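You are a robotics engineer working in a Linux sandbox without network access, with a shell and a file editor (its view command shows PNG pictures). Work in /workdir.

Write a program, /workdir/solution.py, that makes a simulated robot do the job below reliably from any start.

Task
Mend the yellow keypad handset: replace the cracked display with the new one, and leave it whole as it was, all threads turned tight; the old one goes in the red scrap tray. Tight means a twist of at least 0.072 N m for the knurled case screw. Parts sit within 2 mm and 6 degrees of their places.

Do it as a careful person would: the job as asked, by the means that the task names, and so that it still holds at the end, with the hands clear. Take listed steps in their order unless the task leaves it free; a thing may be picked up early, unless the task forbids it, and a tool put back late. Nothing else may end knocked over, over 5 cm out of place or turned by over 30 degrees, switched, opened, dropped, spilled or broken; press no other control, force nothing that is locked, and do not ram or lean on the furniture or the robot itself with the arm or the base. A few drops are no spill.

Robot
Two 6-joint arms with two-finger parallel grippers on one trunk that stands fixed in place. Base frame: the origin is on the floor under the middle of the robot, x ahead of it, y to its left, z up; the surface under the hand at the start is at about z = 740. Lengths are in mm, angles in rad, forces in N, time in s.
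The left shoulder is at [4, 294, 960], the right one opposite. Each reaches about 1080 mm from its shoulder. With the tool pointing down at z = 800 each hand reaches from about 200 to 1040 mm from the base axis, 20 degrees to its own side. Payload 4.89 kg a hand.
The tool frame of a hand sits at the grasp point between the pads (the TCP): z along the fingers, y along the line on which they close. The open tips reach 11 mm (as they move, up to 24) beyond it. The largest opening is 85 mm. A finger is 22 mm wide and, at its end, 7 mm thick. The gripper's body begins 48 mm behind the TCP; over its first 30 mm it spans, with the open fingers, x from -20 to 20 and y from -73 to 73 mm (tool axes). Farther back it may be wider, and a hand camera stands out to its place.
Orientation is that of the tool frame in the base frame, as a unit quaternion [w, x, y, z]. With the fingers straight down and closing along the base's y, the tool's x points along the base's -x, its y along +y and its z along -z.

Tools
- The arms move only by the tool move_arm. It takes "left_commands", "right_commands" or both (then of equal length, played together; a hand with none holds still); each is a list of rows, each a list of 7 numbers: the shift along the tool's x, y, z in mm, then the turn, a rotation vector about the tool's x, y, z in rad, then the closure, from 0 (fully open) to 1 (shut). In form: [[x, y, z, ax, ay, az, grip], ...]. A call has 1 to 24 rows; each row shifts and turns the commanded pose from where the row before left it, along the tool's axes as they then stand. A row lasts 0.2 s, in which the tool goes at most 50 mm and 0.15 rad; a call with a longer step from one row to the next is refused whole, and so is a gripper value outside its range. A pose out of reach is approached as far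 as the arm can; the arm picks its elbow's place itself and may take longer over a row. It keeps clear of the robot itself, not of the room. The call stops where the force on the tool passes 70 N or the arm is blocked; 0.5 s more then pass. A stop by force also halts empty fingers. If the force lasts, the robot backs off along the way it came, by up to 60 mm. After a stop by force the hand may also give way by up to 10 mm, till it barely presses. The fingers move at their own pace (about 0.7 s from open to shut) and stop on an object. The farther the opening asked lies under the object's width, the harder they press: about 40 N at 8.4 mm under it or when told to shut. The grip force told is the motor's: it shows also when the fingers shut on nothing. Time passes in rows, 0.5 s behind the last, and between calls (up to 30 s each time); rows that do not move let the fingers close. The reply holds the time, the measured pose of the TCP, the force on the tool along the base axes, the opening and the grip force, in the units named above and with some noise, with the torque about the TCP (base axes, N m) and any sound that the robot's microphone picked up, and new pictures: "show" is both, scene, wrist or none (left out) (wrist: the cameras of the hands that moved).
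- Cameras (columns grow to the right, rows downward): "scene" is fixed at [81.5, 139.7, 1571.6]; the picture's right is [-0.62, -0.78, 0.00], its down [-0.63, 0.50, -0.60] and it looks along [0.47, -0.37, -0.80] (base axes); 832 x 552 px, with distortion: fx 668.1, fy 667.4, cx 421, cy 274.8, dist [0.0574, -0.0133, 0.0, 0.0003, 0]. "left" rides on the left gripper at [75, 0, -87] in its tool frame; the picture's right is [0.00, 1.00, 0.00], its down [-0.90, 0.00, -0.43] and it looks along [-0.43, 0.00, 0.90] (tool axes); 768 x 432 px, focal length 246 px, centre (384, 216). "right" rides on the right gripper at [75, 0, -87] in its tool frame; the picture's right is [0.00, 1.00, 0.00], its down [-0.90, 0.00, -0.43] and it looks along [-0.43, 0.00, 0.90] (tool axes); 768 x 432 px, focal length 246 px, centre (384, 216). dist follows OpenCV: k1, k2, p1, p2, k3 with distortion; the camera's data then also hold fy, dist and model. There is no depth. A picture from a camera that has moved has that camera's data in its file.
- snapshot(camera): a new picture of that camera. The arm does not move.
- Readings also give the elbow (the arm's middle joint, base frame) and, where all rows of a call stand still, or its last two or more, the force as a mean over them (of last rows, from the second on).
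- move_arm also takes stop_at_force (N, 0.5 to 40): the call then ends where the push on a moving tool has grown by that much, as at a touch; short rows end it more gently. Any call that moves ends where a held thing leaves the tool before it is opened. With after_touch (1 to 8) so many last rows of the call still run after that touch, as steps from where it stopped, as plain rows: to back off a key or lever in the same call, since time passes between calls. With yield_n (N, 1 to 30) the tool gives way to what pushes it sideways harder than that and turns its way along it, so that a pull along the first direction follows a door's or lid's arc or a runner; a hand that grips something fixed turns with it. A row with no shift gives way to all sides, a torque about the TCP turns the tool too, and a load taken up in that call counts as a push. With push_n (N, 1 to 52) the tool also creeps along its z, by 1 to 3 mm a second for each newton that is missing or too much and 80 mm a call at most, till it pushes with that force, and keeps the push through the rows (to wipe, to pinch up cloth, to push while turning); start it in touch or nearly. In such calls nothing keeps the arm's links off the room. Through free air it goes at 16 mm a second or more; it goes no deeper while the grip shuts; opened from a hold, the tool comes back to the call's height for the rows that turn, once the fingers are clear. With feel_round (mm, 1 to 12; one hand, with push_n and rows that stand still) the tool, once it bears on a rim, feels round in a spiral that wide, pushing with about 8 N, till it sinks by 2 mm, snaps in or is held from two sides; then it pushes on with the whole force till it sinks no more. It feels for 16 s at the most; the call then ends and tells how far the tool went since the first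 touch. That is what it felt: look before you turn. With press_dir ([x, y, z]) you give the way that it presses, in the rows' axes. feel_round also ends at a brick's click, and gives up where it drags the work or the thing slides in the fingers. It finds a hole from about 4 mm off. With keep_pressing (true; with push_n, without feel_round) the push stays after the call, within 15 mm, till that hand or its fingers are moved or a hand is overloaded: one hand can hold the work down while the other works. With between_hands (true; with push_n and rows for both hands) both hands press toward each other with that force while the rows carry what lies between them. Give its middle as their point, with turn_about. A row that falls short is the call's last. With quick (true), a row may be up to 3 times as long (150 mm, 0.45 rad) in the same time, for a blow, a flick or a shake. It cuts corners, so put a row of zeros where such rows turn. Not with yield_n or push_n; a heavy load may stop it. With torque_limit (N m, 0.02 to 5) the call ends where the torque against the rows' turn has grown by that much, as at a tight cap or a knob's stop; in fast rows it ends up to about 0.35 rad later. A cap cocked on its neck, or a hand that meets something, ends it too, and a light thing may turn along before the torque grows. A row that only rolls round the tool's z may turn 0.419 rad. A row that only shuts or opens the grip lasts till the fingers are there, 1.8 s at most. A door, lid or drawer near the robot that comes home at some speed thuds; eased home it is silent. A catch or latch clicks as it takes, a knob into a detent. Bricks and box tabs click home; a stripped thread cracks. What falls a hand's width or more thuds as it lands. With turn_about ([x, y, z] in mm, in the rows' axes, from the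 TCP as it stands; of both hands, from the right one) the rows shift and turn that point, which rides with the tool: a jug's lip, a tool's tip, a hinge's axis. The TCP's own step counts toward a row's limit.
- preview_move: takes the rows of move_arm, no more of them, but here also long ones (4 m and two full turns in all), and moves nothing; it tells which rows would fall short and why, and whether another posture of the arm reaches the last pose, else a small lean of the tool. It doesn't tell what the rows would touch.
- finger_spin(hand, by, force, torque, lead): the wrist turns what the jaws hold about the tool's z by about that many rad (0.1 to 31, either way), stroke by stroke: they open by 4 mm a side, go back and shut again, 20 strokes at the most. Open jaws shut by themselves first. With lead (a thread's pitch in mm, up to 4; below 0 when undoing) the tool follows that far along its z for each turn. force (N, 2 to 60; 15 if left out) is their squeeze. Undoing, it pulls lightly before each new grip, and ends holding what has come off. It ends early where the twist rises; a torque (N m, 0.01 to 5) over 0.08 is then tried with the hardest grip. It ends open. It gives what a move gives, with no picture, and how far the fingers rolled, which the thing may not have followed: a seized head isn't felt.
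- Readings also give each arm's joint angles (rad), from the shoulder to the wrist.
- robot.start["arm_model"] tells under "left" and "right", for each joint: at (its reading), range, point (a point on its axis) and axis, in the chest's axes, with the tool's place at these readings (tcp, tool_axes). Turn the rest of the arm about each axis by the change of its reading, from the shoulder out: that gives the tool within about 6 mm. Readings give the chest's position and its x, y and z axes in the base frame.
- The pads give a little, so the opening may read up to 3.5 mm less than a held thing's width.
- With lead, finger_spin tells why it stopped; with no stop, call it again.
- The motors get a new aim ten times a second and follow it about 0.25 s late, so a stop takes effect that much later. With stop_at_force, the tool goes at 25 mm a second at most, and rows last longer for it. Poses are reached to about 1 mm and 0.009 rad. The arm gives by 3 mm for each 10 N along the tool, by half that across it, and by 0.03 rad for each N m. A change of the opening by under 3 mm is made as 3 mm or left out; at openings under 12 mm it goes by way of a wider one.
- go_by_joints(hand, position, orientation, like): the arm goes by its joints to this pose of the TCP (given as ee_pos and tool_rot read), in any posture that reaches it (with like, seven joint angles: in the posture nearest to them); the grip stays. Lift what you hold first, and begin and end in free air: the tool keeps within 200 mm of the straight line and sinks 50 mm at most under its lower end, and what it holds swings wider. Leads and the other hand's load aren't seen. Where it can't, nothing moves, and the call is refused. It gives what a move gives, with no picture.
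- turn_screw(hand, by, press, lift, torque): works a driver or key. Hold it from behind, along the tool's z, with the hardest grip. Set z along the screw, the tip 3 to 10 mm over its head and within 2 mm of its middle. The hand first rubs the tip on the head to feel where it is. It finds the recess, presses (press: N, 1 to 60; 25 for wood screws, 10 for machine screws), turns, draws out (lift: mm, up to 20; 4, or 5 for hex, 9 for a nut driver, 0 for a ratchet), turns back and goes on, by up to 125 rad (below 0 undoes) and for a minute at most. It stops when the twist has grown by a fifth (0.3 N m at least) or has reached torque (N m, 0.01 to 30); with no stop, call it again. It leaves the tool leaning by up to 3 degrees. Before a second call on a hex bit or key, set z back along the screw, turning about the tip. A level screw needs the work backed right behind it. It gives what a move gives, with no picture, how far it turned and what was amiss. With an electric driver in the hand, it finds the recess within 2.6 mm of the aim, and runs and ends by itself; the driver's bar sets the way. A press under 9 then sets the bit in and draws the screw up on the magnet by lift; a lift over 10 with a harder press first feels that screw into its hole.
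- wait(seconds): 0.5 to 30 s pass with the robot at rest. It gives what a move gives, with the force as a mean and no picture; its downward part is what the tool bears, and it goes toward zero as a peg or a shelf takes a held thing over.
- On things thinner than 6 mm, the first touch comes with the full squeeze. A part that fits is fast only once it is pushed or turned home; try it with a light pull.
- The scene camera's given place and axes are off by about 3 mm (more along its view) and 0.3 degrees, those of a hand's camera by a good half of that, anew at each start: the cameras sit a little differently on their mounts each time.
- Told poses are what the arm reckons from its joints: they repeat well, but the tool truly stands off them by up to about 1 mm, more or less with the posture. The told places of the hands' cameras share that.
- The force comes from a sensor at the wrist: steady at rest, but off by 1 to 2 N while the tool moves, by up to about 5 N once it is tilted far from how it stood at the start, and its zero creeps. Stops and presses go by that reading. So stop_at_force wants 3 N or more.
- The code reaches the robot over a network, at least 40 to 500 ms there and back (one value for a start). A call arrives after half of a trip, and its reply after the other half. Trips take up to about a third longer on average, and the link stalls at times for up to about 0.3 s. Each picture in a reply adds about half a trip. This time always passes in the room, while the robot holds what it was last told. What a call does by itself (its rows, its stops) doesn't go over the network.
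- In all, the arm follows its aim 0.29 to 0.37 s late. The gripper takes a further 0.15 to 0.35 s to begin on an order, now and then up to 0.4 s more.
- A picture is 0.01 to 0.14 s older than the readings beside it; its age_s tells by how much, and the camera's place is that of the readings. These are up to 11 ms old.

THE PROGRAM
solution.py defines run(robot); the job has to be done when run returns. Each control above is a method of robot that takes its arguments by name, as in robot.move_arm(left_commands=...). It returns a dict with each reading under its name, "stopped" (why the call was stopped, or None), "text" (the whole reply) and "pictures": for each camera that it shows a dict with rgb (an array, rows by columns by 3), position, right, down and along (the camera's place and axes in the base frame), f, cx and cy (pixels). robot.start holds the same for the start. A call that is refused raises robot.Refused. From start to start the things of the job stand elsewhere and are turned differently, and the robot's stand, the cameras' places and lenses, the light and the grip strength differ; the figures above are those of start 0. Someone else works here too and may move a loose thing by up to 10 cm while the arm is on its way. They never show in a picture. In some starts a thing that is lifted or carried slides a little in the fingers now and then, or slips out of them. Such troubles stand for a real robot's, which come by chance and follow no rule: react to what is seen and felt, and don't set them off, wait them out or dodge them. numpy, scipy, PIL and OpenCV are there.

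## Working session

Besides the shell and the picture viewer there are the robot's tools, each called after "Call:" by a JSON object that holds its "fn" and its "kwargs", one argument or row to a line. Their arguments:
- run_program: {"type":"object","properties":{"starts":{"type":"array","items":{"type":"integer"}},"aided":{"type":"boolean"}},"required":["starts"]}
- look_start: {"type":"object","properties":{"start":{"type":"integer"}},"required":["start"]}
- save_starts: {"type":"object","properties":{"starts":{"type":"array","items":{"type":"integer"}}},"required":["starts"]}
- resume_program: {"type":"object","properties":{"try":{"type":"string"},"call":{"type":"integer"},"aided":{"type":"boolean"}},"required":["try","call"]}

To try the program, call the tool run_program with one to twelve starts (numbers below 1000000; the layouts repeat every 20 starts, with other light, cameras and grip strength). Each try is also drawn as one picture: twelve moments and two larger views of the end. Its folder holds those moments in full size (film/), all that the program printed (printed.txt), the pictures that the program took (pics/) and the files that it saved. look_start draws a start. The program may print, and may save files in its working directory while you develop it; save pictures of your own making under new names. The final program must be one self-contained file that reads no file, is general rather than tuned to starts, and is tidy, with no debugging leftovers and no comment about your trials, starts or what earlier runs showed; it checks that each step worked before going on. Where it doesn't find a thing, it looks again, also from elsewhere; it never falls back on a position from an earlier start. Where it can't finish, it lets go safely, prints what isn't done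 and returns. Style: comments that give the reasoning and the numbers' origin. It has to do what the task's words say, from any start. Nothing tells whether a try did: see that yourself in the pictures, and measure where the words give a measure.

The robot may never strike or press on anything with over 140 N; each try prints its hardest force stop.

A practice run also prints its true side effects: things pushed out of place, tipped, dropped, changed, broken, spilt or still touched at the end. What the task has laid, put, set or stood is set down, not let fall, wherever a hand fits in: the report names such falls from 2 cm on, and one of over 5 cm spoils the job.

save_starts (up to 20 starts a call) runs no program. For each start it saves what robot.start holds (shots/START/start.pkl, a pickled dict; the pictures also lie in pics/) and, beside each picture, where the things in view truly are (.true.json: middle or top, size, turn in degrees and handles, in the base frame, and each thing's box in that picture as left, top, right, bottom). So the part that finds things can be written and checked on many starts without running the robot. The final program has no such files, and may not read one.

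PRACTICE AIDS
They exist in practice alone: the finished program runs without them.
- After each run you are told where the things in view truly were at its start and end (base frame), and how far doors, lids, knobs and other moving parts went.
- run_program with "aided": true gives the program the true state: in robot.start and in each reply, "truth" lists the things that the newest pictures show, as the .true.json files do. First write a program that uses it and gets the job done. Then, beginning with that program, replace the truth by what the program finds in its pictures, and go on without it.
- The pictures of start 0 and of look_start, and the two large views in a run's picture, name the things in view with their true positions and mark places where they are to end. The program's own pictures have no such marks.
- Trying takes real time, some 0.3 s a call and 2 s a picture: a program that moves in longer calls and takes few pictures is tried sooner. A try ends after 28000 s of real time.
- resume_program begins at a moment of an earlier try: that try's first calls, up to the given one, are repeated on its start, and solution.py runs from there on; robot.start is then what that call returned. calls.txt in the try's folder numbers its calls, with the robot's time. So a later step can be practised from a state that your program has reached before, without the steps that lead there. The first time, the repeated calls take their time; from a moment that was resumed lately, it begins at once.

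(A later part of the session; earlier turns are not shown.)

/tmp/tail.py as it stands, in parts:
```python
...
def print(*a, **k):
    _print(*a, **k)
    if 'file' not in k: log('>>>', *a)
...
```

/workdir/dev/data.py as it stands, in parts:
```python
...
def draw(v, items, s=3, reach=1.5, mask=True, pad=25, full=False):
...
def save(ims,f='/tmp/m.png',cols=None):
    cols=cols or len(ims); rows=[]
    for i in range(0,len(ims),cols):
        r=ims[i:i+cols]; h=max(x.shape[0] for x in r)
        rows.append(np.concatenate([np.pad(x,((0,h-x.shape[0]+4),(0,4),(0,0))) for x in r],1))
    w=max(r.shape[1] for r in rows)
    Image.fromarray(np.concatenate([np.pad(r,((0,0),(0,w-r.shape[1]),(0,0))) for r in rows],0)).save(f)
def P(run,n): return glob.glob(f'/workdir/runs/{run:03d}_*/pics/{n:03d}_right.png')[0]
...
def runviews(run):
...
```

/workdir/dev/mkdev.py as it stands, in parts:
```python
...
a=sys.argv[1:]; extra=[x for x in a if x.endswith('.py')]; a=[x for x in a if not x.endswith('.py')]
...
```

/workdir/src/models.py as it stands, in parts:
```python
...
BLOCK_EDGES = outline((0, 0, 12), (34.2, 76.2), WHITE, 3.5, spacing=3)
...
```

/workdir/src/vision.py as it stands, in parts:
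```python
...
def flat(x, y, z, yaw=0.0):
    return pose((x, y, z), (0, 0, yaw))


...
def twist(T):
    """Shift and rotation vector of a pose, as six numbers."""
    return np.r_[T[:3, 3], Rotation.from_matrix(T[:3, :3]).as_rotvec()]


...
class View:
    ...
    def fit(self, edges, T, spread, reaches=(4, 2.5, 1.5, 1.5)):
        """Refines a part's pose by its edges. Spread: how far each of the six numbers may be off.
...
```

```bash
cd /workdir && sed -n 1,420p src/job.py
```

```text
from vision import *
from models import *
from hand import *

# --------------------------------------------------------------------------- the job

TIGHT = 0.092                 # N m: the 0.072 asked for, plus twice the scatter of a mean of four readings
LOOK = 50.0                   # TCP above the handset's body: the fingertips pass 7 mm over the screw heads
CARRY = 17.0                  # a carried part's underside above the body: clear of all, yet a fall stays under 5 cm
RIB = 1.8                     # height of the ribs that hold the parts in their seats
STROKE_GAP = 22.0             # opening in which the fingers turn freely round a screw head

# How far a pose may be off its guess (mm along x, y, z and rad about them).
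LEVEL = (2, 2, 0.15, 0.001, 0.001, 0.03)
SEATED = (1, 1, 1, 0.015, 0.015, 0.015)
LOOSE = (3, 3, 6, 0.08, 0.08, 0.05)
IN_PADS = (2, 0.15, 0.8, 0.004, 0.02, 0.004)


class Unfinished(Exception):
    """The job cannot go on; the message says why."""


class Thing:
    """Something that is known by its edges; `at` is the pose in which it was last seen."""

    def __init__(self, name, edges, period=2 * np.pi):
        self.name, self.edges = name, edges
        self.period = period          # the turn after which it looks the same
        self.at = None
        self.twin = None              # another thing that looks like it


class Part(Thing):
    """A thing that is carried, always by its two long sides."""

    def __init__(self, name, edges, width, seat, tips, grip_x=0.0, hover=4.0, period=2 * np.pi):
        super().__init__(name, edges, period)
        self.width = width
        self.seat = flat(*seat)       # its place in the handset's frame
        self.hover = hover            # from this height on it may meet something on its way into the seat
        self.tips = tips              # the fingertips' height above its underside
        self.grip_x = grip_x
        self.held = None              # its pose in the hand's frame, while it is held

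    def grip(self, tips=0.0):
        """The hand's pose in the part's frame, with the fingertips at least that high."""
        return flat(self.grip_x, 0, max(tips, self.tips) + finger_reach(self.width))


class Job:
    def __init__(self, robot):
        self.robot = robot
        self.hand = Hand(robot, 'right')
        self.handset = Thing('handset', np.vstack([COVER_EDGES, CRADLE_EDGES, shifted(KEYPAD_EDGES, (-28, 0, 5))]))
        self.board = Thing('spares board', BOARD_EDGES)
        self.block = Thing('screw block', BLOCK_EDGES, np.pi)
        self.tray = Thing('scrap tray', TRAY_EDGES, np.pi)
        # A free part tips out of the jaws unless they cover 2.5 mm of its side, so thin ones are taken low.
        self.cover = Part('cover', COVER_EDGES, 58, (0, 0, 0), 3.0, hover=13.0)
        self.retainer = Part('retainer', RETAINER_EDGES, 50, (0, 0, 0), RIB, grip_x=-5.0, hover=7.0)
        self.keypad = Part('keypad', KEYPAD_EDGES, 42, (-28, 0, 5), RIB)
        self.earpiece = Part('earpiece', EARPIECE_EDGES, 22, (47, 0, 5), 0.8, period=np.pi)
        self.old = Part('cracked display', DISPLAY_EDGES, 44, (20, 0, 0), 0.8)
        self.new = Part('new display', DISPLAY_EDGES, 44, (20, 0, 0), 0.8)
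        self.screws = [Part(f'{end} screw', SCREW_EDGES, 14, (x, 0, COVER_TOP), 1.4, period=0)
                       for end, x in zip(('lower', 'upper'), SCREW_X)]
        for one, other in ((self.old, self.new), self.screws):
            one.twin, other.twin = other, one
        self.bench = BENCH
        self.carried = None

    # ----------------------------------------------------------------------- finding things

    def above(self, T, height=LOOK):
        return at_height(levelled(T), self.bench + BODY_TOP + height)

    def recognise(self, view, thing, reach, near=None):
        """Looks for the thing within reach of its last place, and notes where it is."""
        if thing.twin and thing.twin.at is not None:
            view.hide(thing.edges, thing.twin.at)
        near = levelled(thing.at if near is None else near)
        T, share = view.fit(thing.edges, near, LEVEL)
        size = np.hypot(*thing.edges[:, :2].T).max()
        cell = np.clip(min(reach / 30, size / 8), 1, 3)
        count = int(np.ceil(thing.period * size / (2 * cell)))
        yaws = yaw_of(near) + thing.period * (np.arange(count) / count - 0.5) if count else [0.0]
        # A part that has fallen or been moved may lie on the bench, the board, a stand or the handset.
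        for z in [near[2, 3]] + [self.bench + dz for dz in (2, 11, BODY_TOP) if isinstance(thing, Part)]:
            if share > 0.85:
                break
            guess, _ = view.search(thing.edges, np.r_[near[:2, 3], z], reach, yaws, cell)
            other, more = view.fit(thing.edges, guess, LEVEL)
            if more > share + 0.1:
                T, share = other, more
        if share < 0.8 and thing.period:
            other, more = view.fit(thing.edges, T, LOOSE)
            if more > share + 0.15:
                T, share = other, more
        if thing.period > np.pi:
            # The outlines are nearly symmetric, so only the finer edges tell the ends apart.
            other, more = view.fit(thing.edges, T @ flat(0, 0, 0, np.pi), LEVEL)
            if more > share + 0.03:
                T, share = other, more
        if share < 0.5 or view.in_sight(thing.edges, T) < 0.45:
            return False
        thing.at = T
        return True

    def hunt(self, thing):
        """Looks for a thing that is not at its place from three sides, then from higher up if the hand is empty."""
        x, y = thing.at[:2, 3]
        for height, reach in [(LOOK, 130)] if self.carried else [(100, 130), (220, 260)]:
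            for yaw in (0, np.pi / 2, -np.pi / 2):
                self.hand.to(self.above(flat(x, y, 0, yaw), height)).arrive()
                if self.recognise(self.look(), thing, reach):
                    return
        raise Unfinished(f'the {thing.name} is not to be found')

    def look(self):
        view = self.hand.look()
        if self.carried:
            view.hide(self.carried.edges, self.hand.at @ self.carried.held)
        return view

    def locate(self, thing):
        """Ends with the hand over the thing and its pose measured from there, where errors matter least."""
        for _ in range(4):
            before = thing.at
            self.hand.to(self.above(self.hand.aim, max(LOOK, self.hand.aim[2, 3] - self.bench - BODY_TOP)))
            self.hand.to(self.above(before)).arrive()
            view = self.look()
            if not self.recognise(view, thing, 40):
                self.hunt(thing)
            elif apart(before, thing.at) < 8 and abs(wrap(yaw_of(before) - yaw_of(thing.at))) < 0.2:
                return view
        raise Unfinished(f'the {thing.name} is seen at another place each time')

    def survey(self):
        """Finds the fixtures from high above the right hand's side of the bench."""
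        Hand(self.robot, 'left').to(flat(450, 300, 1060)).arrive()
        wanted = {self.handset: BODY_TOP, self.board: 0, self.block: 0, self.tray: 0}
        for x, y, yaw in ((610, -230, 0), (500, -350, 0), (560, -80, 0), (600, -250, np.pi / 2)):
            self.hand.jaws(85).to(flat(x, y, BENCH + 320, yaw), 45).arrive()
            view = self.look()
            for thing in (self.handset, self.board, self.block, self.tray):
                if thing in wanted and self.recognise(view, thing, 300, flat(x, y, BENCH + wanted[thing])):
                    del wanted[thing]
                if thing not in wanted:
                    view.hide(thing.edges, thing.at)
            if not wanted:
                return
        raise Unfinished('not found: ' + ', '.join(thing.name for thing in wanted))

    def gauge(self):
        """Finds the camera's true place on the hand and the handset's true height."""
        hand, handset = self.hand, self.handset
        views = []
        for yaw in (np.pi / 2, -np.pi / 2, 0):
            hand.to(self.above(flat(*handset.at[:3, 3], yaw)), 45).arrive()
            views.append(self.look())
        if not self.recognise(views[-1], handset, 40):
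            raise Unfinished('the handset is not recognised from close by')
        edges = np.vstack([COVER_EDGES, CRADLE_EDGES])
        hand.mount, T, share = calibrate(views, edges, levelled(handset.at), 2.0)
        if share < 0.5:
            raise Unfinished('the views of the handset do not agree')
        # Pictures from above cannot tell a high camera from a low bench; a touch on a screw head can.
        top = self.feel_height(T @ self.screws[0].seat @ flat(0, 0, SCREW_HEAD))
        self.bench = top - SCREW_HEAD - COVER_TOP - BODY_TOP
        hand.mount, T, _ = calibrate(views, edges, at_height(levelled(T), self.bench + BODY_TOP), 0.01)
        handset.at, handset.edges = levelled(T), COVER_EDGES
        for thing in (self.board, self.block, self.tray):
            thing.at = at_height(levelled(thing.at), self.bench)
        for part in (self.cover, self.retainer, self.keypad, self.earpiece, self.old, *self.screws):
            part.at = handset.at @ part.seat

    def feel_height(self, spot):
        """Touches the spot with shut fingers and returns its height."""
        hand, reach = self.hand, finger_reach(0)
        hand.jaws(0).to(self.above(spot)).to(raised(levelled(spot), reach + 5)).arrive()
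        if not hand.lower(11):
            raise Unfinished('the fingers feel nothing where a screw head should be')
        hand.press()
        height = hand.at[2, 3] - reach
        hand.to(self.above(hand.aim))
        return height

    def refresh(self, view, thing):
        """Follows a small shift of a fixture. False if the picture shows that it is not at its place."""
        if view.in_sight(thing.edges, thing.at) < 0.3:
            return True
        T, share = view.fit(thing.edges, thing.at, LEVEL)
        if share > 0.4:
            thing.at = at_height(levelled(T), thing.at[2, 3])
        return share > 0.4

    # ----------------------------------------------------------------------- carrying parts

    def holds(self, part):
        """The pads give, so the opening reads up to 3.5 mm under the width; empty fingers close further."""
        return abs(self.hand.opening - part.width + 1) < 3

    def pick(self, part):
        hand = self.hand
        hand.jaws(part.width + 11)
        self.locate(part)
        goal = part.at @ part.grip(RIB if apart(part.at, self.handset.at) < 60 else 0)
        hand.align(at_height(goal, hand.aim[2, 3])).to(raised(goal, 8)).go()
        depth = 8
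        for _ in range(4):
            if hand.lower(depth, 2.7):
                raise Mishap(f'the fingers met something beside the {part.name}')
            miss = hand.at[2, 3] - goal[2, 3]
            if abs(miss) < 0.4:
                break
            # Steps under 1 mm are ignored by the arm, so it lands anew.
            hand.by(2)
            depth = 2 + miss / 2
        # The pads will square the part and centre it between them.
        x, _, z = (inv(hand.at) @ part.at)[:3, 3]
        self.carried, part.held = part, flat(x, 0, z)
        # 8.4 mm under the width gives the full grip.
        hand.jaws(part.width - 8.5).go()
        if not self.holds(part):
            raise Mishap(f'the fingers missed the {part.name}')
        hand.by(6, 3)

    def in_hand(self, view, part):
        """Measures how the part lies in the fingers: it can slide and pitch, but the pads fix the rest."""
        if not self.holds(part):
            raise Mishap(f'the {part.name} slipped out')
        now = self.hand.at @ part.held
        T, share = view.fit(part.edges, now, IN_PADS)
        if share < 0.7:
            for dx in (-8, -4, 0, 4, 8):
                for pitch in (-0.16, -0.08, 0, 0.08, 0.16):
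                    other, more = view.fit(part.edges, now @ pose((dx, 0, 0), (0, pitch, 0)), IN_PADS)
                    if more > share + 0.1:
                        T, share = other, more
        if share > 0.3:
            x, y, z, _, pitch, yaw = twist(inv(self.hand.at) @ T)
            # A pitch under 0.012 rad is within the scatter of the fit.
            part.held = pose((x, y, z), (0, pitch if abs(pitch) > 0.012 else 0, yaw))

    def bring(self, part, base, spot):
        """Carries the part over a spot on a fixture and measures both. Returns the hand's goal there."""
        hand = self.hand
        hand.to(at_height(hand.aim @ part.held, self.bench + BODY_TOP + CARRY) @ inv(part.held), 12)
        for _ in range(4):
            before = base.at
            hand.to(self.above(before @ spot, CARRY) @ inv(part.held), 25).arrive()
            view = hand.look()
            self.in_hand(view, part)
            view.hide(part.edges, hand.at @ part.held)
            if not (self.refresh(view, base) or self.recognise(view, base, 130)):
                self.hunt(base)
            if apart(before, base.at) < 5:
                return base.at @ spot @ inv(part.held)
        raise Unfinished(f'the {base.name} is seen at another place each time')

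    def put(self, part, base, spot):
        hand = self.hand
        for _ in range(4):
            goal = self.bring(part, base, spot)
            hand.align(at_height(goal, hand.aim[2, 3])).to(raised(goal, part.hover), 12).go()
            hand.lower(part.hover + 3)
            hand.press()
            print('   put', part.name, twist(inv(goal) @ hand.at))
            # Higher than this it rests on a rib.
            if hand.at[2, 3] - goal[2, 3] < (1.3 if base is self.handset else 2.5):
                break
        self.let_go()

    def let_go(self):
        """Opens the fingers and queues the way up. The part is then to be looked for under them."""
        hand, part = self.hand, self.carried
        if part:
            part.at, self.carried = levelled(hand.at @ part.held), None
            hand.jaws(part.width + 11)
        hand.to(at_height(hand.aim, max(hand.aim[2, 3], self.bench + BODY_TOP + LOOK)), 15)

    def set_down(self):
        """Frees the hand after a mishap, without letting fall what it may still hold."""
        hand, part = self.hand, self.carried
        if part and self.holds(part):
            hand.lower((hand.at @ part.held)[2, 3] - self.bench + 3, 2.5)
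        self.let_go()

    def sits(self, part, base, spot):
        """Looks whether the part lies at its spot: flat in its seat, or well on its stand."""
        part.at = base.at @ spot if apart(part.at, base.at @ spot) < 3 else part.at
        view = self.locate(part)
        if base is not self.handset:
            return apart(part.at, base.at @ spot) < 12 and tilt_of(part.at) < 0.1
        T, _ = view.fit(part.edges, part.at, SEATED)
        view.hide(part.edges, T)
        self.refresh(view, base)
        off = twist(inv(base.at @ spot) @ T)
        print('   sits', part.name, off[:3], off[3:] * 1000)
        return np.hypot(*off[:2]) < 1.2 and off[2] < 1.2 and tilt_of(T) < 0.03 and abs(off[5]) < 0.03

    def move(self, part, base, spot):
        """Takes the part from where it is to the spot, and again if it slips or does not sit right."""
        for _ in range(5):
            try:
                self.pick(part)
                self.put(part, base, spot)
            except Mishap as mishap:
                print(f'{part.name}: {mishap}')
                self.set_down()
                continue
            if self.sits(part, base, spot):
                return
            print(f'{part.name}: it does not sit right yet')
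        raise Unfinished(f'the {part.name} would not go to its place')

    # ----------------------------------------------------------------------- screws

    def over_hole(self, screw, tips):
        """The hand's pose with the fingertips that far above the cover at the screw's hole."""
        x, y, z = (self.handset.at @ screw.seat)[:3, 3]
        return flat(x, y, z + tips + finger_reach(screw.width), yaw_of(self.hand.aim))

    def unscrew(self, screw):
        """Turns the screw out in strokes of nearly a full turn, and ends holding it."""
        hand = self.hand
        hand.jaws(STROKE_GAP).to(self.above(self.handset.at @ screw.seat)).arrive()
        if not self.refresh(self.look(), self.handset):
            self.locate(self.handset)
        hand.roll(WRIST_LIMIT - hand.wrist).to(self.over_hole(screw, 1.3), 5).rest(3).go()
        zero = hand.force[2]
        for stroke in range(1, 11):
            hand.jaws(0).roll(-WRIST_LIMIT - hand.wrist).go()
            if not self.holds(screw):
                raise Unfinished(f'the fingers do not find the {screw.name}')
            # The thread is 3 mm long at 0.5 mm a turn. While it holds, a pull lifts the handset's 2 N.
            if stroke >= 6:
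                hand.by(4, 2).rest(3).go()
                if hand.force[2] - zero > -1.1:
                    self.carried, screw.held = screw, inv(screw.grip())
                    return
                hand.by(-4, 2)
            # The fingers follow the head up, so that it can be set down on its underside later.
            hand.jaws(STROKE_GAP).to(self.over_hole(screw, min(1.3 + 0.55 * stroke, 4.5)))
            hand.roll(WRIST_LIMIT - hand.wrist).go()
        raise Unfinished(f'the {screw.name} does not come out')

    def enter(self, screw, base, spot, depth):
        """Puts the held screw's tip into the hole at the spot; `depth` is how far it should go in."""
        hand = self.hand
        hand.to(self.above(hand.aim), 6)
        for _ in range(4):
            before = base.at
            hand.to(self.above(before @ spot), 25).arrive()
            view = self.look()
            if not self.holds(screw):
                raise Mishap(f'the {screw.name} slipped out')
            if not (self.refresh(view, base) or self.recognise(view, base, 130)):
                self.hunt(base)
            if apart(before, base.at) < 5:
                break
        touching = raised(base.at @ spot, SCREW_SHANK) @ inv(screw.held)
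        for dx, dy in ((0, 0), (0.5, 0), (-0.5, 0), (0, 0.5), (0, -0.5), (1, 0), (-1, 0)):
            hand.to(touching @ flat(dx, dy, 2.5), 6).go()
            hand.lower(2.5 + depth + 2)
            hand.press()
            if touching[2, 3] - hand.at[2, 3] > depth / 2:
                return
            hand.by(3)
        raise Mishap(f'the {screw.name} does not find its hole')

    def stow(self, screw, spot):
        self.unscrew(screw)
        self.enter(screw, self.block, spot, SCREW_SHANK)
        self.let_go()
        screw.at = self.block.at @ spot
        self.hand.arrive()
        if not self.recognise(self.look(), screw, 10):
            raise Unfinished(f'the {screw.name} is not in the block')

    def take_screw(self, screw):
        """Grips the screw crosswise first, which centres it between the pads in both directions."""
        hand = self.hand
        hand.jaws(STROKE_GAP)
        # The block is loose, and takes the screws along if it is moved.
        in_block = inv(self.block.at) @ screw.at
        self.locate(self.block)
        screw.at = self.block.at @ in_block
        self.locate(screw)
        goal = levelled(screw.at) @ screw.grip()
        hand.to(raised(goal, 8)).roll(np.pi / 2).go()
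        if hand.lower(8, 2.7):
            raise Mishap(f'the fingers met something beside the {screw.name}')
        hand.jaws(0).jaws(STROKE_GAP).roll(-np.pi / 2).jaws(0).go()
        if not self.holds(screw):
            raise Mishap(f'the fingers missed the {screw.name}')
        self.carried, screw.held = screw, flat(0, 0, screw.at[2, 3] - hand.at[2, 3])
        hand.by(8, 4)

    def tighten(self, screw):
        """Turns the entered screw in till it is tight. Returns the twist reached."""
        hand = self.hand
        idle, twists = [hand.torque], []
        turned = twisted = 0.0
        while turned < 48 and twisted < TIGHT:
            if hand.wrist > WRIST_LIMIT - 0.3:
                self.carried = None
                hand.jaws(STROKE_GAP).to(self.over_hole(screw, 2.5)).roll(-WRIST_LIMIT - hand.wrist).rest().go()
                idle.append(hand.torque)
                # The fingers go down 1.2 mm, more than a stroke takes, so they never pull on the thread.
                hand.jaws(0).by(-1.2)
            # The head seats after 30 rad or more. From then on the twist is read after each short turn,
            # at once, as it fades when the fingers rest. They slip at 0.12 N m, which spares the thread.
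            step = min(max(29 - turned, 0.35), WRIST_LIMIT - hand.wrist)
            hand.roll(step).go()
            turned += step
            if not self.holds(screw):
                raise Unfinished(f'the fingers lost the {screw.name}')
            twists.append(hand.torque)
```

```bash
cd /workdir && sed -n 421,900p src/job.py; cat dev/mkdev.py dev/data.py dev/mk.py
```

```text
            twisted = np.sum(twists[-4:]) / 4 - np.mean(idle)
        hand.jaws(STROKE_GAP).to(self.above(hand.aim), 10)
        self.carried, screw.at = None, self.handset.at @ screw.seat
        return twisted

    def fasten(self, screw):
        self.take_screw(screw)
        self.enter(screw, self.handset, screw.seat, 2.5)
        twisted = self.tighten(screw)
        head = screw.at @ flat(0, 0, SCREW_HEAD)
        proud = self.feel_height(head) - head[2, 3]
        print(f'{screw.name}: twist {twisted:.3f} N m, head {proud:+.1f} mm against before')
        if twisted < TIGHT or proud > 1.0:
            raise Unfinished(f'the {screw.name} is not home and tight')

    # ----------------------------------------------------------------------- the steps

    def take_out_screws(self):
        for screw, y in zip(self.screws, (-20, 20)):
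            self.stow(screw, flat(0, y, 12))

    def open_case(self):
        # Cover and retainer are shells: their rims hang 10 and 4 mm below the tops of their stands.
        self.move(self.cover, self.board, flat(55, 50, 9))
        self.handset.edges = SHELL_EDGES
        self.move(self.retainer, self.board, flat(73, -50, 12))
        self.handset.edges = BODY_EDGES

    def scrap_old_display(self):
        self.move(self.old, self.tray, flat(0, 0, 4))

    def fit_new_display(self):
        self.new.at = self.board.at @ flat(-100, -60, 12)
        self.move(self.new, self.handset, self.new.seat)

    def fit_retainer(self):
        self.handset.edges = SHELL_EDGES
        self.move(self.retainer, self.handset, self.retainer.seat)
        # Keypad and earpiece have ridden on the retainer.
        for part in (self.keypad, self.earpiece):
            part.at = self.handset.at @ part.seat
            if not self.sits(part, self.handset, part.seat):
                self.move(part, self.handset, part.seat)

    def fit_cover(self):
        self.move(self.cover, self.handset, self.cover.seat)
        self.handset.edges = COVER_EDGES

    def fasten_screws(self):
        for screw in self.screws:
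            self.fasten(screw)

    def steps(self):
        return [('find the handset and the fixtures', self.survey),
                ('gauge the camera and the height', self.gauge),
                ('take out the case screws', self.take_out_screws),
                ('lift off cover and retainer', self.open_case),
                ('put the cracked display in the scrap tray', self.scrap_old_display),
                ('fit the new display', self.fit_new_display),
                ('put back retainer, keypad and earpiece', self.fit_retainer),
                ('put back the cover', self.fit_cover),
                ('turn the case screws tight', self.fasten_screws)]

    def withdraw(self):
        """Sets down whatever is still held, and takes the hand up and clear."""
        hand = self.hand
        hand.go()
        self.set_down()
        hand.to(at_height(hand.aim, max(hand.aim[2, 3], self.bench + 200))).arrive()


def run(robot):
    job = Job(robot)
    steps = job.steps()
    try:
        while steps:
            steps[0][1]()
            print('done:', steps.pop(0)[0])
    except (Unfinished, Mishap, robot.Refused) as trouble:
        print(f'stopped: {trouble}. Not done: ' + '; '.join(name for name, _ in steps))
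    job.withdraw()
"""python dev/mkdev.py [run call [laststep]] [extra.py]"""
import sys,subprocess,glob,pickle
a=sys.argv[1:]; extra=[x for x in a if x.endswith('.py')]; a=[x for x in a if not x.endswith('.py')]
t=open('/workdir/dev/tail.py').read()
if a:
    f=glob.glob(f'/workdir/runs/{int(a[0]):03d}_*/**/state_{a[1]}.pkl',recursive=True)[0]
    t=t.replace('RESUME = None',f'RESUME = ({a[0]}, {a[1]}, {a[2] if len(a)>2 else None})\nSTATE = {open(f,"rb").read()!r}')
open('/tmp/tail.py','w').write(t)
subprocess.run(['python','dev/mk.py','src/vision.py','src/models.py','src/hand.py','src/job.py','/tmp/tail.py',*extra],cwd='/workdir')
import sys, json, glob, re, numpy as np, cv2
from PIL import Image
sys.path.insert(0,'/workdir/src')
from vision import *
MNT=np.eye(4); MNT[:3,:3]=Rotation.from_matrix(np.array([[0,1,0],[-0.903,0,-0.43],[-0.43,0,0.903]]).T).as_matrix(); MNT[:3,3]=[75.3,0,-88.1]
def loadpic(f):
    p=json.load(open(f.replace('.png','.json'))); p['rgb']=np.array(Image.open(f).convert('RGB')); return p
def view(f, w=85, mount=np.eye(4)):
    p=loadpic(f); T=np.eye(4); T[:3,:3]=np.column_stack([p[k] for k in ('right','down','along')]); T[:3,3]=p['position']
    v=View(p, T@inv(MNT), w, mount); v.raw=p['rgb']; return v
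def draw(v, items, s=3, reach=1.5, mask=True, pad=25, full=False):
    im=cv2.resize(v.raw,None,fx=s,fy=s,interpolation=cv2.INTER_CUBIC)
    if mask:
        cs,_=cv2.findContours(cv2.resize(v.free.astype(np.uint8),None,fx=s,fy=s,interpolation=0),cv2.RETR_LIST,cv2.CHAIN_APPROX_NONE); cv2.drawContours(im,cs,-1,(255,0,255),1)
    A=[]
    for e,T in items:
        pts,ac,pl,fo=v.find_edges(e,T,reach)
        if not len(pts): continue
        at=v.project(apply(T,pts)); A.append(at); m=np.sum((at-pl)*ac,1)
        for a,f,mm in zip(at,fo,m):
            cv2.circle(im,tuple(np.round(((a+0.5)*s-0.5)*16).astype(int)),20,(0,255,0) if f and abs(mm)<0.7 else (255,0,0),-1,cv2.LINE_AA,4)
    if A and not full:
        A=np.vstack(A); lo=np.maximum(A.min(0)-pad,0).astype(int)*s; hi=(A.max(0)+pad).astype(int)*s
        im=im[lo[1]:hi[1],lo[0]:hi[0]]
    return im
def ortho(v,T,z,half=(80,40),res=0.125,grid=10):
    u=np.arange(half[0],-half[0]-1e-6,-res); w=np.arange(half[1],-half[1]-1e-6,-res)
    U,V=np.meshgrid(u,w,indexing='ij'); px=v.project(apply(T,np.stack([U,V,np.full_like(U,z)],-1))).astype(np.float32)
    im=cv2.remap(v.raw,px[...,0],px[...,1],cv2.INTER_CUBIC); ov=im.copy()
    for a in np.arange(-(half[0]//grid)*grid,half[0]+1,grid):
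        r=int(round((half[0]-a)/res)); cv2.line(ov,(0,r),(im.shape[1],r),(255,0,255),1); cv2.putText(im,str(int(a)),(2,r-2),0,0.4,(0,255,255),1)
    for a in np.arange(-(half[1]//grid)*grid,half[1]+1,grid):
        r=int(round((half[1]-a)/res)); cv2.line(ov,(r,0),(r,im.shape[0]),(255,0,255),1); cv2.putText(im,str(int(a)),(r+2,12),0,0.4,(0,255,255),1)
    return cv2.addWeighted(im,0.7,ov,0.3,0)
def save(ims,f='/tmp/m.png',cols=None):
    cols=cols or len(ims); rows=[]
    for i in range(0,len(ims),cols):
        r=ims[i:i+cols]; h=max(x.shape[0] for x in r)
        rows.append(np.concatenate([np.pad(x,((0,h-x.shape[0]+4),(0,4),(0,0))) for x in r],1))
    w=max(r.shape[1] for r in rows)
    Image.fromarray(np.concatenate([np.pad(r,((0,0),(0,w-r.shape[1]),(0,0))) for r in rows],0)).save(f)
def P(run,n): return glob.glob(f'/workdir/runs/{run:03d}_*/pics/{n:03d}_right.png')[0]
import pickle
def runviews(run):
    d=glob.glob(f'/workdir/runs/{run:03d}_*')[0]
    pics=sorted(f for f in glob.glob(d+'/pics/*_right.png') if not f.endswith('000_right.png'))
    pics.sort(key=lambda f:int(f.split('/')[-1].split('_')[0]))
    st=sorted(glob.glob(d+'/state_*.pkl'),key=lambda f:int(f.split('_')[-1][:-4]))
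    mount=pickle.load(open(st[-1],'rb'))['mount']
    out={}; w=85; L=open(d+'/debug.txt').read().split('\n'); rows=[]
    for i,l in enumerate(L):
        m=re.search(r' w=([\d.]+)',l)
        if m: w=float(m.group(1))
        m=re.match(r'#(\d+) PIC (.*)',l)
        if m: rows.append((int(m.group(1)),m.group(2),w,L[i+1] if 'truth' in L[i+1] else ''))
    for (n,who,w,t),f in zip(rows,pics[len(pics)-len(rows):]):
        out[n]=(lambda f=f,w=w: view(f,w,mount)); out[n].who=who; out[n].truth=t; out[n].file=f
    return out
import sys,re
"""build solution.py from src modules (+ optional dev tails)"""
parts=[]
for f in sys.argv[1:]:
    s=open(f).read()
    s=re.sub(r'^from (vision|models|hand|job) import \*\n','',s,flags=re.M)
    parts.append(s.strip('\n')+'\n')
open('/workdir/solution.py','w').write('\n\n'.join(parts))
```

```bash
cd /workdir && cat dev/tail.py; ls runs; ls runs/019_start23 runs/019_start23/pics | head -80; nproc; free -g
```

```text
# ---- development logging
import pickle, time, traceback, inspect
np.set_printoptions(suppress=True, precision=2, linewidth=220)
RESUME = None
_log = open('debug.txt', 'w')
def log(*a):
    print(*a, file=_log, flush=True)
def p6(T):
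    t = twist(T); return '[%.2f %.2f %.2f | %.0f %.0f %.0f]' % (*t[:3], *(t[3:] * 1000))
def who():
    return '<'.join(f.function for f in inspect.stack(0)[2:7] if f.function not in ('go', '_go', '_fit', 'wrapped', 'call', 'run', '<module>', '_run', 'arrive', '_look'))
class Spy:
    def __init__(s, robot):
        s.robot, s.start, s.Refused, s.n = robot, robot.start, robot.Refused, (RESUME[1] if RESUME else 0)
    def move_arm(s, **k):
        r = s.robot.move_arm(**k); s.n += 1
        notes = [l for l in r['text'].split('\n') if l and not l.startswith(('left_', 'right_', 'chest', 'time_s', 'right joints', 'left joints'))]
        side = 'right' if 'right_commands' in k else 'left'
        w, x, y, z = r[side + '_tool_rot']; T = pose(r[side + '_ee_pos'], Rotation.from_quat([x, y, z, w]).as_rotvec()) @ FLIP
        log(f"#{s.n} t={r['time_s']} {who()} n={len(k[side + '_commands'])} {p6(T)} F={r.get(side + '_mean force', r[side + '_force'])} Tz={r[side + '_ft_torque'][2]} w={r[side + '_width']} ff={r[side + '_finger_force']} q7={r[side + '_joint angles'][6]} {[n[:110] for n in notes] or ''}")
        return r
    def snapshot(s, **k):
        r = s.robot.snapshot(**k); s.n += 1
        log(f"#{s.n} PIC {who()}")
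        if r.get('truth'):
            log('      truth:', '; '.join(f"{t['name'][-12:]} {t['centre'][0]:.0f},{t['centre'][1]:.0f},{(t.get('foot_top_z') or [0])[0]:.0f} y{t['yaw'] + 90:.0f} t{t.get('tilt')}" for t in r['truth'] if 'centre' in t and any(n in t['name'] for n in ('display', 'cover', 'screw', 'keypad', 'earpiece', 'body', 'tray', 'spares'))))
        return r
_names = {len(v): k for k, v in list(globals().items()) if k.endswith('_EDGES')}
_fit0 = View.fit
def _fit(s, edges, T, spread, *a, **k):
    R, q = _fit0(s, edges, T, spread, *a, **k)
    log(f"      fit {_names.get(len(edges), len(edges))} {[n for n in ('LEVEL', 'SEATED', 'LOOSE', 'IN_PADS') if globals()[n] is spread]} {p6(R)} q={q:.2f} d={p6(inv(T) @ R)}")
    return R, q
View.fit = _fit
_cal0 = calibrate
def calibrate(*a):
    m, T, q = _cal0(*a); log('      calibrate mount', p6(m), 'at', p6(T), 'q=%.2f' % q); return m, T, q
_print = print
def print(*a, **k):
    _print(*a, **k)
    if 'file' not in k: log('>>>', *a)
_steps0 = Job.steps
def _state(job):
    things = {t.name: t for t in [*vars(job).values(), *job.screws] if isinstance(t, Thing)}
    return things
def _steps(job):
    out = []
    for i, (name, f) in enumerate(_steps0(job)):
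        def wrapped(f=f, i=i):
            h = job.hand
            if h.rows: h.go()
            st = dict(step=i, bench=job.bench, mount=h.mount, aim=h.aim, closure=h.closure, things={n: (t.at, t.edges) for n, t in _state(job).items()})
            pickle.dump(st, open(f'state_{job.robot.n}.pkl', 'wb')); log(f'==== step {i} at call {job.robot.n}')
            f()
        out.append((name, wrapped))
    if RESUME:
        st = pickle.loads(STATE); h = job.hand
        job.bench, h.mount, h.aim, h.closure = st['bench'], st['mount'], st['aim'], st['closure']
        for n, t in _state(job).items():
            t.at = st['things'][n][0]
        job.handset.edges = {2: COVER_EDGES, 3: COVER_EDGES, 4: BODY_EDGES, 5: BODY_EDGES, 6: BODY_EDGES, 7: SHELL_EDGES, 8: COVER_EDGES}.get(st['step'], job.handset.edges)
        out = out[st['step']:RESUME[2]]
    return out
Job.steps = _steps
_run = run
def run(robot):
    try: _run(Spy(robot))
    except Exception: log(traceback.format_exc()); raise
002_start0
003_start0
004_start0
005_start0
006_start0
007_start0
008_start0
009_start1
010_start2
011_start22
012_start22
013_start22
014_start22
015_start22
016_start22
017_start22
018_start22
019_start23
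019_start24
019_start25
019_start26
runs/019_start23:
calls.txt
debug.txt
film
film.png
pics
printed.txt
solution.py
state_0.pkl
state_13.pkl
state_3.pkl

runs/019_start23/pics:
000_left.json
000_left.png
000_right.json
000_right.png
000_scene.json
000_scene.png
004_right.json
004_right.png
007_right.json
007_right.png
009_right.json
009_right.png
012_right.json
012_right.png
019_right.json
019_right.png
041_right.json
041_right.png
2
               total        used        free      shared  buff/cache   available
Mem:               3           0           3           0           0           3
Swap:              0           0           0
```

```bash
cd /workdir && cat runs/019_start23/debug.txt | cut -c1-260 | head -90
```

```text
==== step 0 at call 0
#1 t=3.0 survey n=11 [450.30 299.90 1060.10 | -2 0 -2] F=[0.3, 0.2, 0.1] Tz=0.0 w=85.3 ff=0.2 q7=-0.038 
#2 t=5.4 survey n=8 [610.10 -229.30 1059.40 | -2 -0 2] F=[-0.5, 0.1, -0.4] Tz=0.0 w=85.3 ff=0.1 q7=0.099 
#3 PIC look<look<survey
      truth: new display 506,-93,752 y10 t0; lay retainer 635,-210,762 y0 t0; keypad 607,-210,767 y0 t0;  front cover 635,-210,762 y0 t0; d case screw 574,-210,768 y0 t0; d case screw 696,-210,768 y0 t0; cked display 655,-210,762 y0 t0; handset body 635,-210,7
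      fit 564 ['LEVEL'] [609.04 -235.94 762.00 | 0 -0 2] q=0.11 d=[-0.96 -5.94 0.00 | 0 -0 2]
      fit 564 ['LEVEL'] [632.61 -210.15 762.04 | 0 -0 -0] q=0.92 d=[-1.43 -1.11 0.04 | 0 -0 -31]
      fit 564 ['LEVEL'] [632.62 -210.12 762.09 | -0 -0 3141] q=0.63 d=[-0.01 -0.04 0.04 | -0 0 0]
      fit BOARD_EDGES ['LEVEL'] [609.99 -229.24 740.00 | 0 0 9] q=0.06 d=[-0.01 0.76 -0.00 | 0 0 9]
      fit BOARD_EDGES ['LEVEL'] [590.36 -14.83 740.06 | 0 -0 176] q=0.88 d=[-1.77 -0.51 0.06 | 0 -0 -15]
      fit BOARD_EDGES ['LEVEL'] [590.10 -15.39 740.09 | 0 1 -2966] q=0.41 d=[0.36 0.50 0.03 | -0 0 -1]
      fit BLOCK_EDGES ['LEVEL'] [610.00 -230.00 740.00 | 0 0 0] q=0.00 d=[0.00 0.00 0.00 | 0 0 0]
      fit BLOCK_EDGES ['LEVEL'] [532.43 -361.04 740.01 | -0 0 1] q=1.00 d=[0.43 0.96 0.01 | -0 0 1]
      fit TRAY_EDGES ['LEVEL'] [610.00 -230.00 740.00 | 0 0 0] q=0.00 d=[0.00 0.00 0.00 | 0 0 0]
      fit TRAY_EDGES ['LEVEL'] [675.11 -391.89 740.00 | 0 0 7] q=0.79 d=[2.00 -2.96 0.00 | 0 0 -30]
      fit TRAY_EDGES ['LOOSE'] [676.06 -394.04 737.21 | 19 5 5] q=0.93 d=[0.93 -2.16 -2.79 | 19 5 -1]
>>> done: find the handset and the fixtures
==== step 1 at call 3
#4 t=12.8 gauge n=11 [632.30 -210.60 812.20 | 2 2 1571] F=[-0.9, -0.3, 0.4] Tz=0.02 w=85.3 ff=0.1 q7=-1.44 
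#5 PIC look<look<gauge
      truth: new display 506,-93,752 y10 t0; lay retainer 635,-210,762 y0 t0; keypad 607,-210,767 y0 t0; iece capsule 682,-210,767 y0 t0;  front cover 635,-210,762 y0 t0; d case screw 574,-210,768 y0 t0; d case screw 696,-210,768 y0 t0; cked display 655,-210,7
#6 t=15.9 gauge n=10 [632.40 -210.70 811.90 | -4 -2 -1568] F=[-0.6, 0.0, 0.0] Tz=0.01 w=85.3 ff=0.2 q7=1.7 
#7 PIC look<look<gauge
      truth: new display 506,-93,752 y10 t0; lay retainer 635,-210,762 y0 t0; keypad 607,-210,767 y0 t0; iece capsule 682,-210,767 y0 t0;  front cover 635,-210,762 y0 t0; d case screw 574,-210,768 y0 t0; d case screw 696,-210,768 y0 t0; cked display 655,-210,7
#8 t=18.1 gauge n=6 [632.30 -210.60 812.10 | -2 -2 2] F=[-1.1, -0.2, -0.3] Tz=0.0 w=85.3 ff=0.0 q7=0.129 
#9 PIC look<look<gauge
      truth: new display 506,-93,752 y10 t0; lay retainer 635,-210,762 y0 t0; keypad 607,-210,767 y0 t0; iece capsule 682,-210,767 y0 t0;  front cover 635,-210,762 y0 t0; d case screw 574,-210,768 y0 t0; d case screw 696,-210,768 y0 t0; cked display 655,-210,7
      fit 564 ['LEVEL'] [633.06 -210.49 762.46 | 0 -0 -1] q=0.64 d=[0.45 -0.34 0.42 | 0 -0 -1]
      fit 564 ['LEVEL'] [633.06 -210.49 762.46 | 0 -0 -1] q=0.64 d=[0.45 -0.34 0.42 | 0 -0 -1]
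      fit 564 ['LOOSE'] [632.61 -210.51 763.89 | -0 0 0] q=0.92 d=[-0.45 -0.02 1.43 | -0 0 1]
      fit 564 ['LEVEL'] [632.60 -210.52 763.89 | -0 -0 -3141] q=0.54 d=[0.01 0.01 0.01 | -0 -0 0]
      calibrate mount [0.86 2.51 1.94 | 1 0 -0] at [635.50 -209.68 763.25 | 0 2 0] q=0.89
#10 t=22.5 feel_height<gauge n=5 [574.70 -209.60 811.60 | -2 -2 0] F=[-0.5, 0.3, 0.1] Tz=0.0 w=0.0 ff=17.5 q7=0.145 
#11 t=24.7 lower<feel_height<gauge n=8 [575.00 -209.50 804.30 | -2 -2 0] F=[-0.2, -0.1, 0.7] Tz=0.03 w=0.0 ff=18.0 q7=0.145 ['stopped in row 7 (right hand): the force on the tool changed by as much as was asked; the commanded pose now l']
#12 t=26.1 press<feel_height<gauge n=3 [575.00 -209.50 804.30 | -2 -2 0] F=[-0.53, -0.3, 2.67] Tz=0.02 w=0.0 ff=23.1 q7=0.145 
      calibrate mount [0.86 1.81 3.46 | 1 0 -0] at [635.50 -209.69 761.56 | 0 2 0] q=0.89
>>> done: gauge the camera and the height
#13 t=27.1  n=1 [574.40 -209.60 811.70 | -2 -2 0] F=[-0.8, -0.5, -0.4] Tz=-0.02 w=0.0 ff=17.7 q7=0.145 
==== step 2 at call 13
#14 t=29.0 unscrew<stow<take_out_screws n=3 [574.50 -209.60 811.70 | -2 -2 0] F=[-0.7, -0.2, -0.2] Tz=-0.01 w=22.1 ff=0.0 q7=0.145 
#15 PIC look<look<unscrew<stow<take_out_screws
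      truth: new display 506,-93,752 y10 t0; lay retainer 635,-210,762 y0 t0; keypad 607,-210,767 y0 t0; iece capsule 682,-210,767 y0 t0;  front cover 635,-210,762 y0 t0; d case screw 574,-210,768 y0 t0; d case screw 696,-210,768 y0 t0; cked display 655,-210,7
      fit COVER_EDGES ['LEVEL'] [635.26 -209.59 761.48 | -0 0 1] q=0.89 d=[-0.24 0.09 -0.08 | -0 0 1]
#16 t=32.6 unscrew<stow<take_out_screws n=13 [574.20 -209.40 798.90 | 6 3 -2806] F=[-0.08, 0.31, 0.24] Tz=0.02 w=22.1 ff=0.0 q7=2.951 
#17 t=37.2 unscrew<stow<take_out_screws n=16 [574.20 -209.40 799.50 | 3 -3 3096] F=[-1.0, -0.3, 2.6] Tz=0.0 w=13.7 ff=32.7 q7=-2.951 
#18 t=41.8 unscrew<stow<take_out_screws n=17 [574.10 -209.60 799.20 | 6 3 -2808] F=[-0.2, -0.3, -0.5] Tz=0.01 w=22.1 ff=0.1 q7=2.951 
#19 t=46.2 unscrew<stow<take_out_screws n=16 [574.20 -209.20 799.90 | 3 3 3098] F=[-1.1, -0.1, 2.7] Tz=-0.01 w=13.7 ff=32.6 q7=-2.953 
#20 t=50.6 unscrew<stow<take_out_screws n=17 [573.80 -209.50 799.70 | 3 6 -2814] F=[0.0, -0.1, -0.1] Tz=0.01 w=22.5 ff=0.0 q7=2.957 
#21 t=55.0 unscrew<stow<take_out_screws n=16 [573.90 -209.40 800.50 | 0 -0 3100] F=[-0.6, -0.6, 3.0] Tz=-0.01 w=13.2 ff=32.6 q7=-2.953 
#22 t=59.6 unscrew<stow<take_out_screws n=17 [574.40 -209.50 800.60 | 3 -3 -2808] F=[-0.1, 0.0, -0.8] Tz=0.01 w=22.5 ff=0.1 q7=2.955 
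#23 t=64.0 unscrew<stow<take_out_screws n=16 [574.60 -209.40 801.20 | 0 3 3106] F=[-0.3, 0.8, 2.1] Tz=-0.01 w=13.7 ff=33.4 q7=-2.958 
#24 t=68.6 unscrew<stow<take_out_screws n=17 [574.50 -209.60 800.80 | 3 -0 -2810] F=[-0.3, 0.6, -0.3] Tz=0.0 w=22.5 ff=0.1 q7=2.955 
#25 t=73.1 unscrew<stow<take_out_screws n=16 [574.70 -209.50 801.50 | 3 6 3100] F=[-0.8, 0.8, 2.3] Tz=0.01 w=13.7 ff=33.0 q7=-2.955 
#26 t=77.7 unscrew<stow<take_out_screws n=17 [574.50 -209.70 801.40 | 6 -0 -2808] F=[-0.1, 0.6, -0.3] Tz=0.0 w=22.1 ff=0.0 q7=2.953 
#27 t=82.1 unscrew<stow<take_out_screws n=16 [574.70 -209.60 801.70 | 3 -3 3094] F=[0.4, 0.2, -0.3] Tz=0.0 w=13.7 ff=33.2 q7=-2.95 
#28 t=84.0 unscrew<stow<take_out_screws n=6 [574.80 -209.80 805.30 | 3 -3 3092] F=[-0.35, 0.32, -0.52] Tz=-0.01 w=13.7 ff=33.4 q7=-2.948 
#29 t=88.6 enter<stow<take_out_screws n=19 [531.80 -380.90 810.80 | 2 2 0] F=[-0.2, 1.0, -0.2] Tz=-0.01 w=13.7 ff=33.0 q7=-0.204 
#30 PIC look<look<enter<stow<take_out_screws
      truth: new display 506,-93,752 y10 t0; lay retainer 635,-210,762 y0 t0; keypad 607,-210,767 y0 t0;  front cover 635,-210,762 y0 t0; d case screw 532,-381,780 y53 t0; d case screw 696,-210,768 y0 t0; cked display 655,-210,762 y0 t0; screw block 535,-360,7
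      fit BLOCK_EDGES ['LEVEL'] [532.00 -359.50 739.57 | 0 -0 8] q=0.56 d=[-0.43 1.54 0.01 | 0 -0 7]
#31 t=90.7 enter<stow<take_out_screws n=5 [531.90 -379.50 785.60 | 2 2 0] F=[-0.6, 0.0, 0.3] Tz=0.02 w=13.7 ff=32.7 q7=-0.202 
#32 t=92.3 lower<enter<stow<take_out_screws n=8 [532.10 -379.50 782.70 | 2 2 0] F=[-0.7, 0.2, 1.1] Tz=0.02 w=13.7 ff=32.6 q7=-0.202 ['stopped in row 5 (right hand): the force on the tool changed by as much as was asked; the commanded pose now l']
#33 t=93.7 press<enter<stow<take_out_screws n=3 [532.20 -379.60 782.70 | 2 2 0] F=[-1.15, 0.27, 3.32] Tz=0.03 w=13.7 ff=32.9 q7=-0.202 
#34 t=94.9 enter<stow<take_out_screws n=2 [532.00 -379.40 785.40 | 2 2 0] F=[-0.8, -0.1, 0.0] Tz=0.01 w=13.7 ff=33.0 q7=-0.202 
#35 t=96.7 lower<enter<stow<take_out_screws n=8 [532.60 -379.50 782.40 | 2 -0 0] F=[-0.2, 0.4, 0.2] Tz=0.0 w=13.7 ff=32.6 q7=-0.202 ['stopped in row 5 (right hand): the force on the tool changed by as much as was asked; the commanded pose now l']
#36 t=98.1 press<enter<stow<take_out_screws n=3 [532.60 -379.50 782.40 | 2 2 0] F=[-0.95, 0.36, 2.55] Tz=0.02 w=13.7 ff=32.9 q7=-0.202 
#37 t=99.3 enter<stow<take_out_screws n=2 [531.30 -379.80 785.60 | 2 2 0] F=[0.0, 0.5, -0.2] Tz=0.0 w=13.7 ff=32.1 q7=-0.202 
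#38 t=101.0 lower<enter<stow<take_out_screws n=8 [532.00 -379.40 782.50 | 2 2 0] F=[-0.7, 0.7, 1.1] Tz=0.01 w=13.7 ff=32.9 q7=-0.202 ['stopped in row 6 (right hand): the force on the tool changed by as much as was asked; the commanded pose now l']
#39 t=102.5 press<enter<stow<take_out_screws n=3 [532.10 -379.40 782.50 | 2 -0 0] F=[-1.23, 0.6, 2.89] Tz=0.01 w=13.7 ff=32.5 q7=-0.202 
#40 t=103.6 enter<stow<take_out_screws n=2 [531.80 -379.50 785.60 | 2 2 0] F=[-0.1, 0.2, -0.2] Tz=0.0 w=13.7 ff=32.8 q7=-0.202 
#41 t=105.5 lower<enter<stow<take_out_screws n=8 [532.20 -378.70 782.50 | 2 2 0] F=[0.0, -0.1, 0.0] Tz=0.02 w=13.7 ff=33.4 q7=-0.201 ['stopped in row 6 (right hand): the force on the tool changed by as much as was asked; the commanded pose now l']
#42 t=106.8 press<enter<stow<take_out_screws n=3 [532.20 -378.70 782.50 | 2 2 0] F=[-0.59, -0.12, 2.53] Tz=0.02 w=13.7 ff=32.6 q7=-0.201 
#43 t=108.0 enter<stow<take_out_screws n=2 [532.40 -379.70 785.30 | 2 2 0] F=[-0.3, 0.3, -0.8] Tz=0.0 w=13.7 ff=32.6 q7=-0.202 
#44 t=109.7 lower<enter<stow<take_out_screws n=8 [532.60 -379.80 782.40 | 2 -0 0] F=[0.0, 0.7, -0.4] Tz=0.01 w=13.7 ff=33.0 q7=-0.202 ['stopped in row 5 (right hand): the force on the tool changed by as much as was asked; the commanded pose now l']
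#45 t=111.1 press<enter<stow<take_out_screws n=3 [532.60 -379.90 782.40 | 2 2 0] F=[-0.7, 0.51, 2.07] Tz=0.01 w=13.7 ff=32.5 q7=-0.202 
#46 t=112.3 enter<stow<take_out_screws n=2 [533.10 -379.80 786.10 | 2 2 0] F=[-0.2, 0.1, -0.6] Tz=0.0 w=13.7 ff=32.8 q7=-0.202 
#47 t=114.1 lower<enter<stow<take_out_screws n=8 [533.70 -379.00 782.40 | 2 2 0] F=[-0.4, 0.5, 0.0] Tz=0.0 w=13.7 ff=32.7 q7=-0.201 ['stopped in row 5 (right hand): the force on the tool changed by as much as was asked; the commanded pose now l']
#48 t=115.5 press<enter<stow<take_out_screws n=3 [533.70 -379.00 782.40 | 2 2 0] F=[-1.02, 0.38, 2.75] Tz=0.0 w=13.7 ff=32.8 q7=-0.201 
#49 t=116.7 enter<stow<take_out_screws n=2 [530.70 -379.20 786.00 | 2 2 0] F=[-0.2, 0.1, -0.5] Tz=0.0 w=13.7 ff=33.1 q7=-0.202 
#50 t=118.4 lower<enter<stow<take_out_screws n=8 [531.20 -379.30 782.60 | 2 2 0] F=[-0.4, 0.2, 1.0] Tz=0.01 w=13.7 ff=31.9 q7=-0.202 ['stopped in row 5 (right hand): the force on the tool changed by as much as was asked; the commanded pose now l']
#51 t=119.8 press<enter<stow<take_out_screws n=3 [531.20 -379.30 782.60 | 2 -0 0] F=[-0.82, 0.23, 3.22] Tz=0.02 w=13.7 ff=33.0 q7=-0.202 
>>> stopped: the lower screw does not find its hole. Not done: take out the case screws; lift off cover and retainer; put the cracked display in the scrap tray; fit the new display; put back retainer, keypad and earpiece; put back the cover; turn the case scre
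#52 t=120.8 withdraw n=1 [531.00 -379.30 784.30 | 2 2 0] F=[-0.5, 0.7, 0.0] Tz=0.0 w=13.7 ff=33.1 q7=-0.202 
#53 t=122.1 lower<set_down<withdraw n=9 [531.10 -379.20 782.30 | 2 -0 0] F=[0.0, 0.8, 0.4] Tz=0.0 w=13.7 ff=33.0 q7=-0.202 ['stopped in row 3 (right hand): the force on the tool changed by as much as was asked; the commanded pose now l']
#54 t=124.9 withdraw n=8 [530.70 -379.30 940.10 | 2 -0 0] F=[-0.4, 0.4, -0.8] Tz=-0.02 w=25.2 ff=0.1 q7=-0.202 
```

View /workdir/start0/pics/000_scene.png

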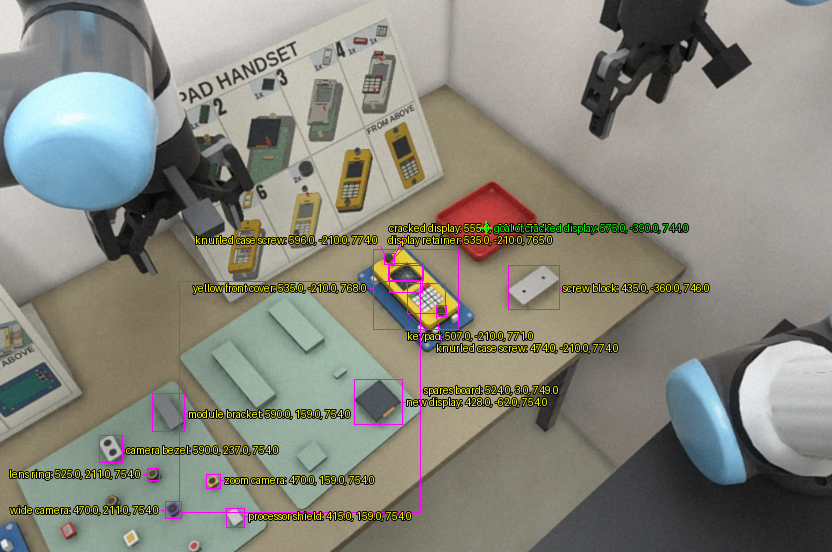

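```bash
cd /workdir && python - <<'E'
import re
s=open('dev/data.py').read()
s=s.replace("def P(run,n): return glob.glob(f'/workdir/runs/{run:03d}_*/pics/{n:03d}_right.png')[0]","def RD(run):\n    return glob.glob(f'/workdir/runs/{run:03d}_*')[0] if isinstance(run,int) else f'/workdir/runs/{run}'\ndef P(run,n): return RD(run)+f'/pics/{n:03d}_right.png'")
s=s.replace("d=glob.glob(f'/workdir/runs/{run:03d}_*')[0]\n    pics","d=RD(run)\n    pics")
open('dev/data.py','w').write(s)
s=open('dev/mkdev.py').read()
s=s.replace("f=glob.glob(f'/workdir/runs/{int(a[0]):03d}_*/**/state_{a[1]}.pkl',recursive=True)[0]","f=glob.glob(f'/workdir/runs/{a[0]}/**/state_{a[1]}.pkl',recursive=True)[0]")
s=s.replace("RESUME = ({a[0]}, ","RESUME = ({a[0]!r}, ")
open('dev/mkdev.py','w').write(s)
E
cat > /tmp/a.py <<'E'
import sys; sys.path.insert(0,'/workdir/dev')
from data import *
from models import *
V=runviews('019_start23')
print({k:v.who for k,v in V.items()})
v=V[30]()
T=flat(532.0,-359.5,739.57,0.008); T2=flat(535,-360,739.57,0)
T3,q=v.fit(BLOCK_EDGES,T2,(2,2,.15,.001,.001,.03)); print(twist(T3),q)
save([draw(v,[(BLOCK_EDGES,T)],s=3,pad=50),draw(v,[(BLOCK_EDGES,T3)],s=3,pad=50)])
E
python /tmp/a.py
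```

```text
{3: 'look<look<survey', 5: 'look<look<gauge', 7: 'look<look<gauge', 9: 'look<look<gauge', 15: 'look<look<unscrew<stow<take_out_screws', 30: 'look<look<enter<stow<take_out_screws'}
[ 5.35518609e+02 -3.59497397e+02  7.39591363e+02  1.94541615e-05
 -1.91493976e-05  1.13753965e-03] 0.9655172413793104
```

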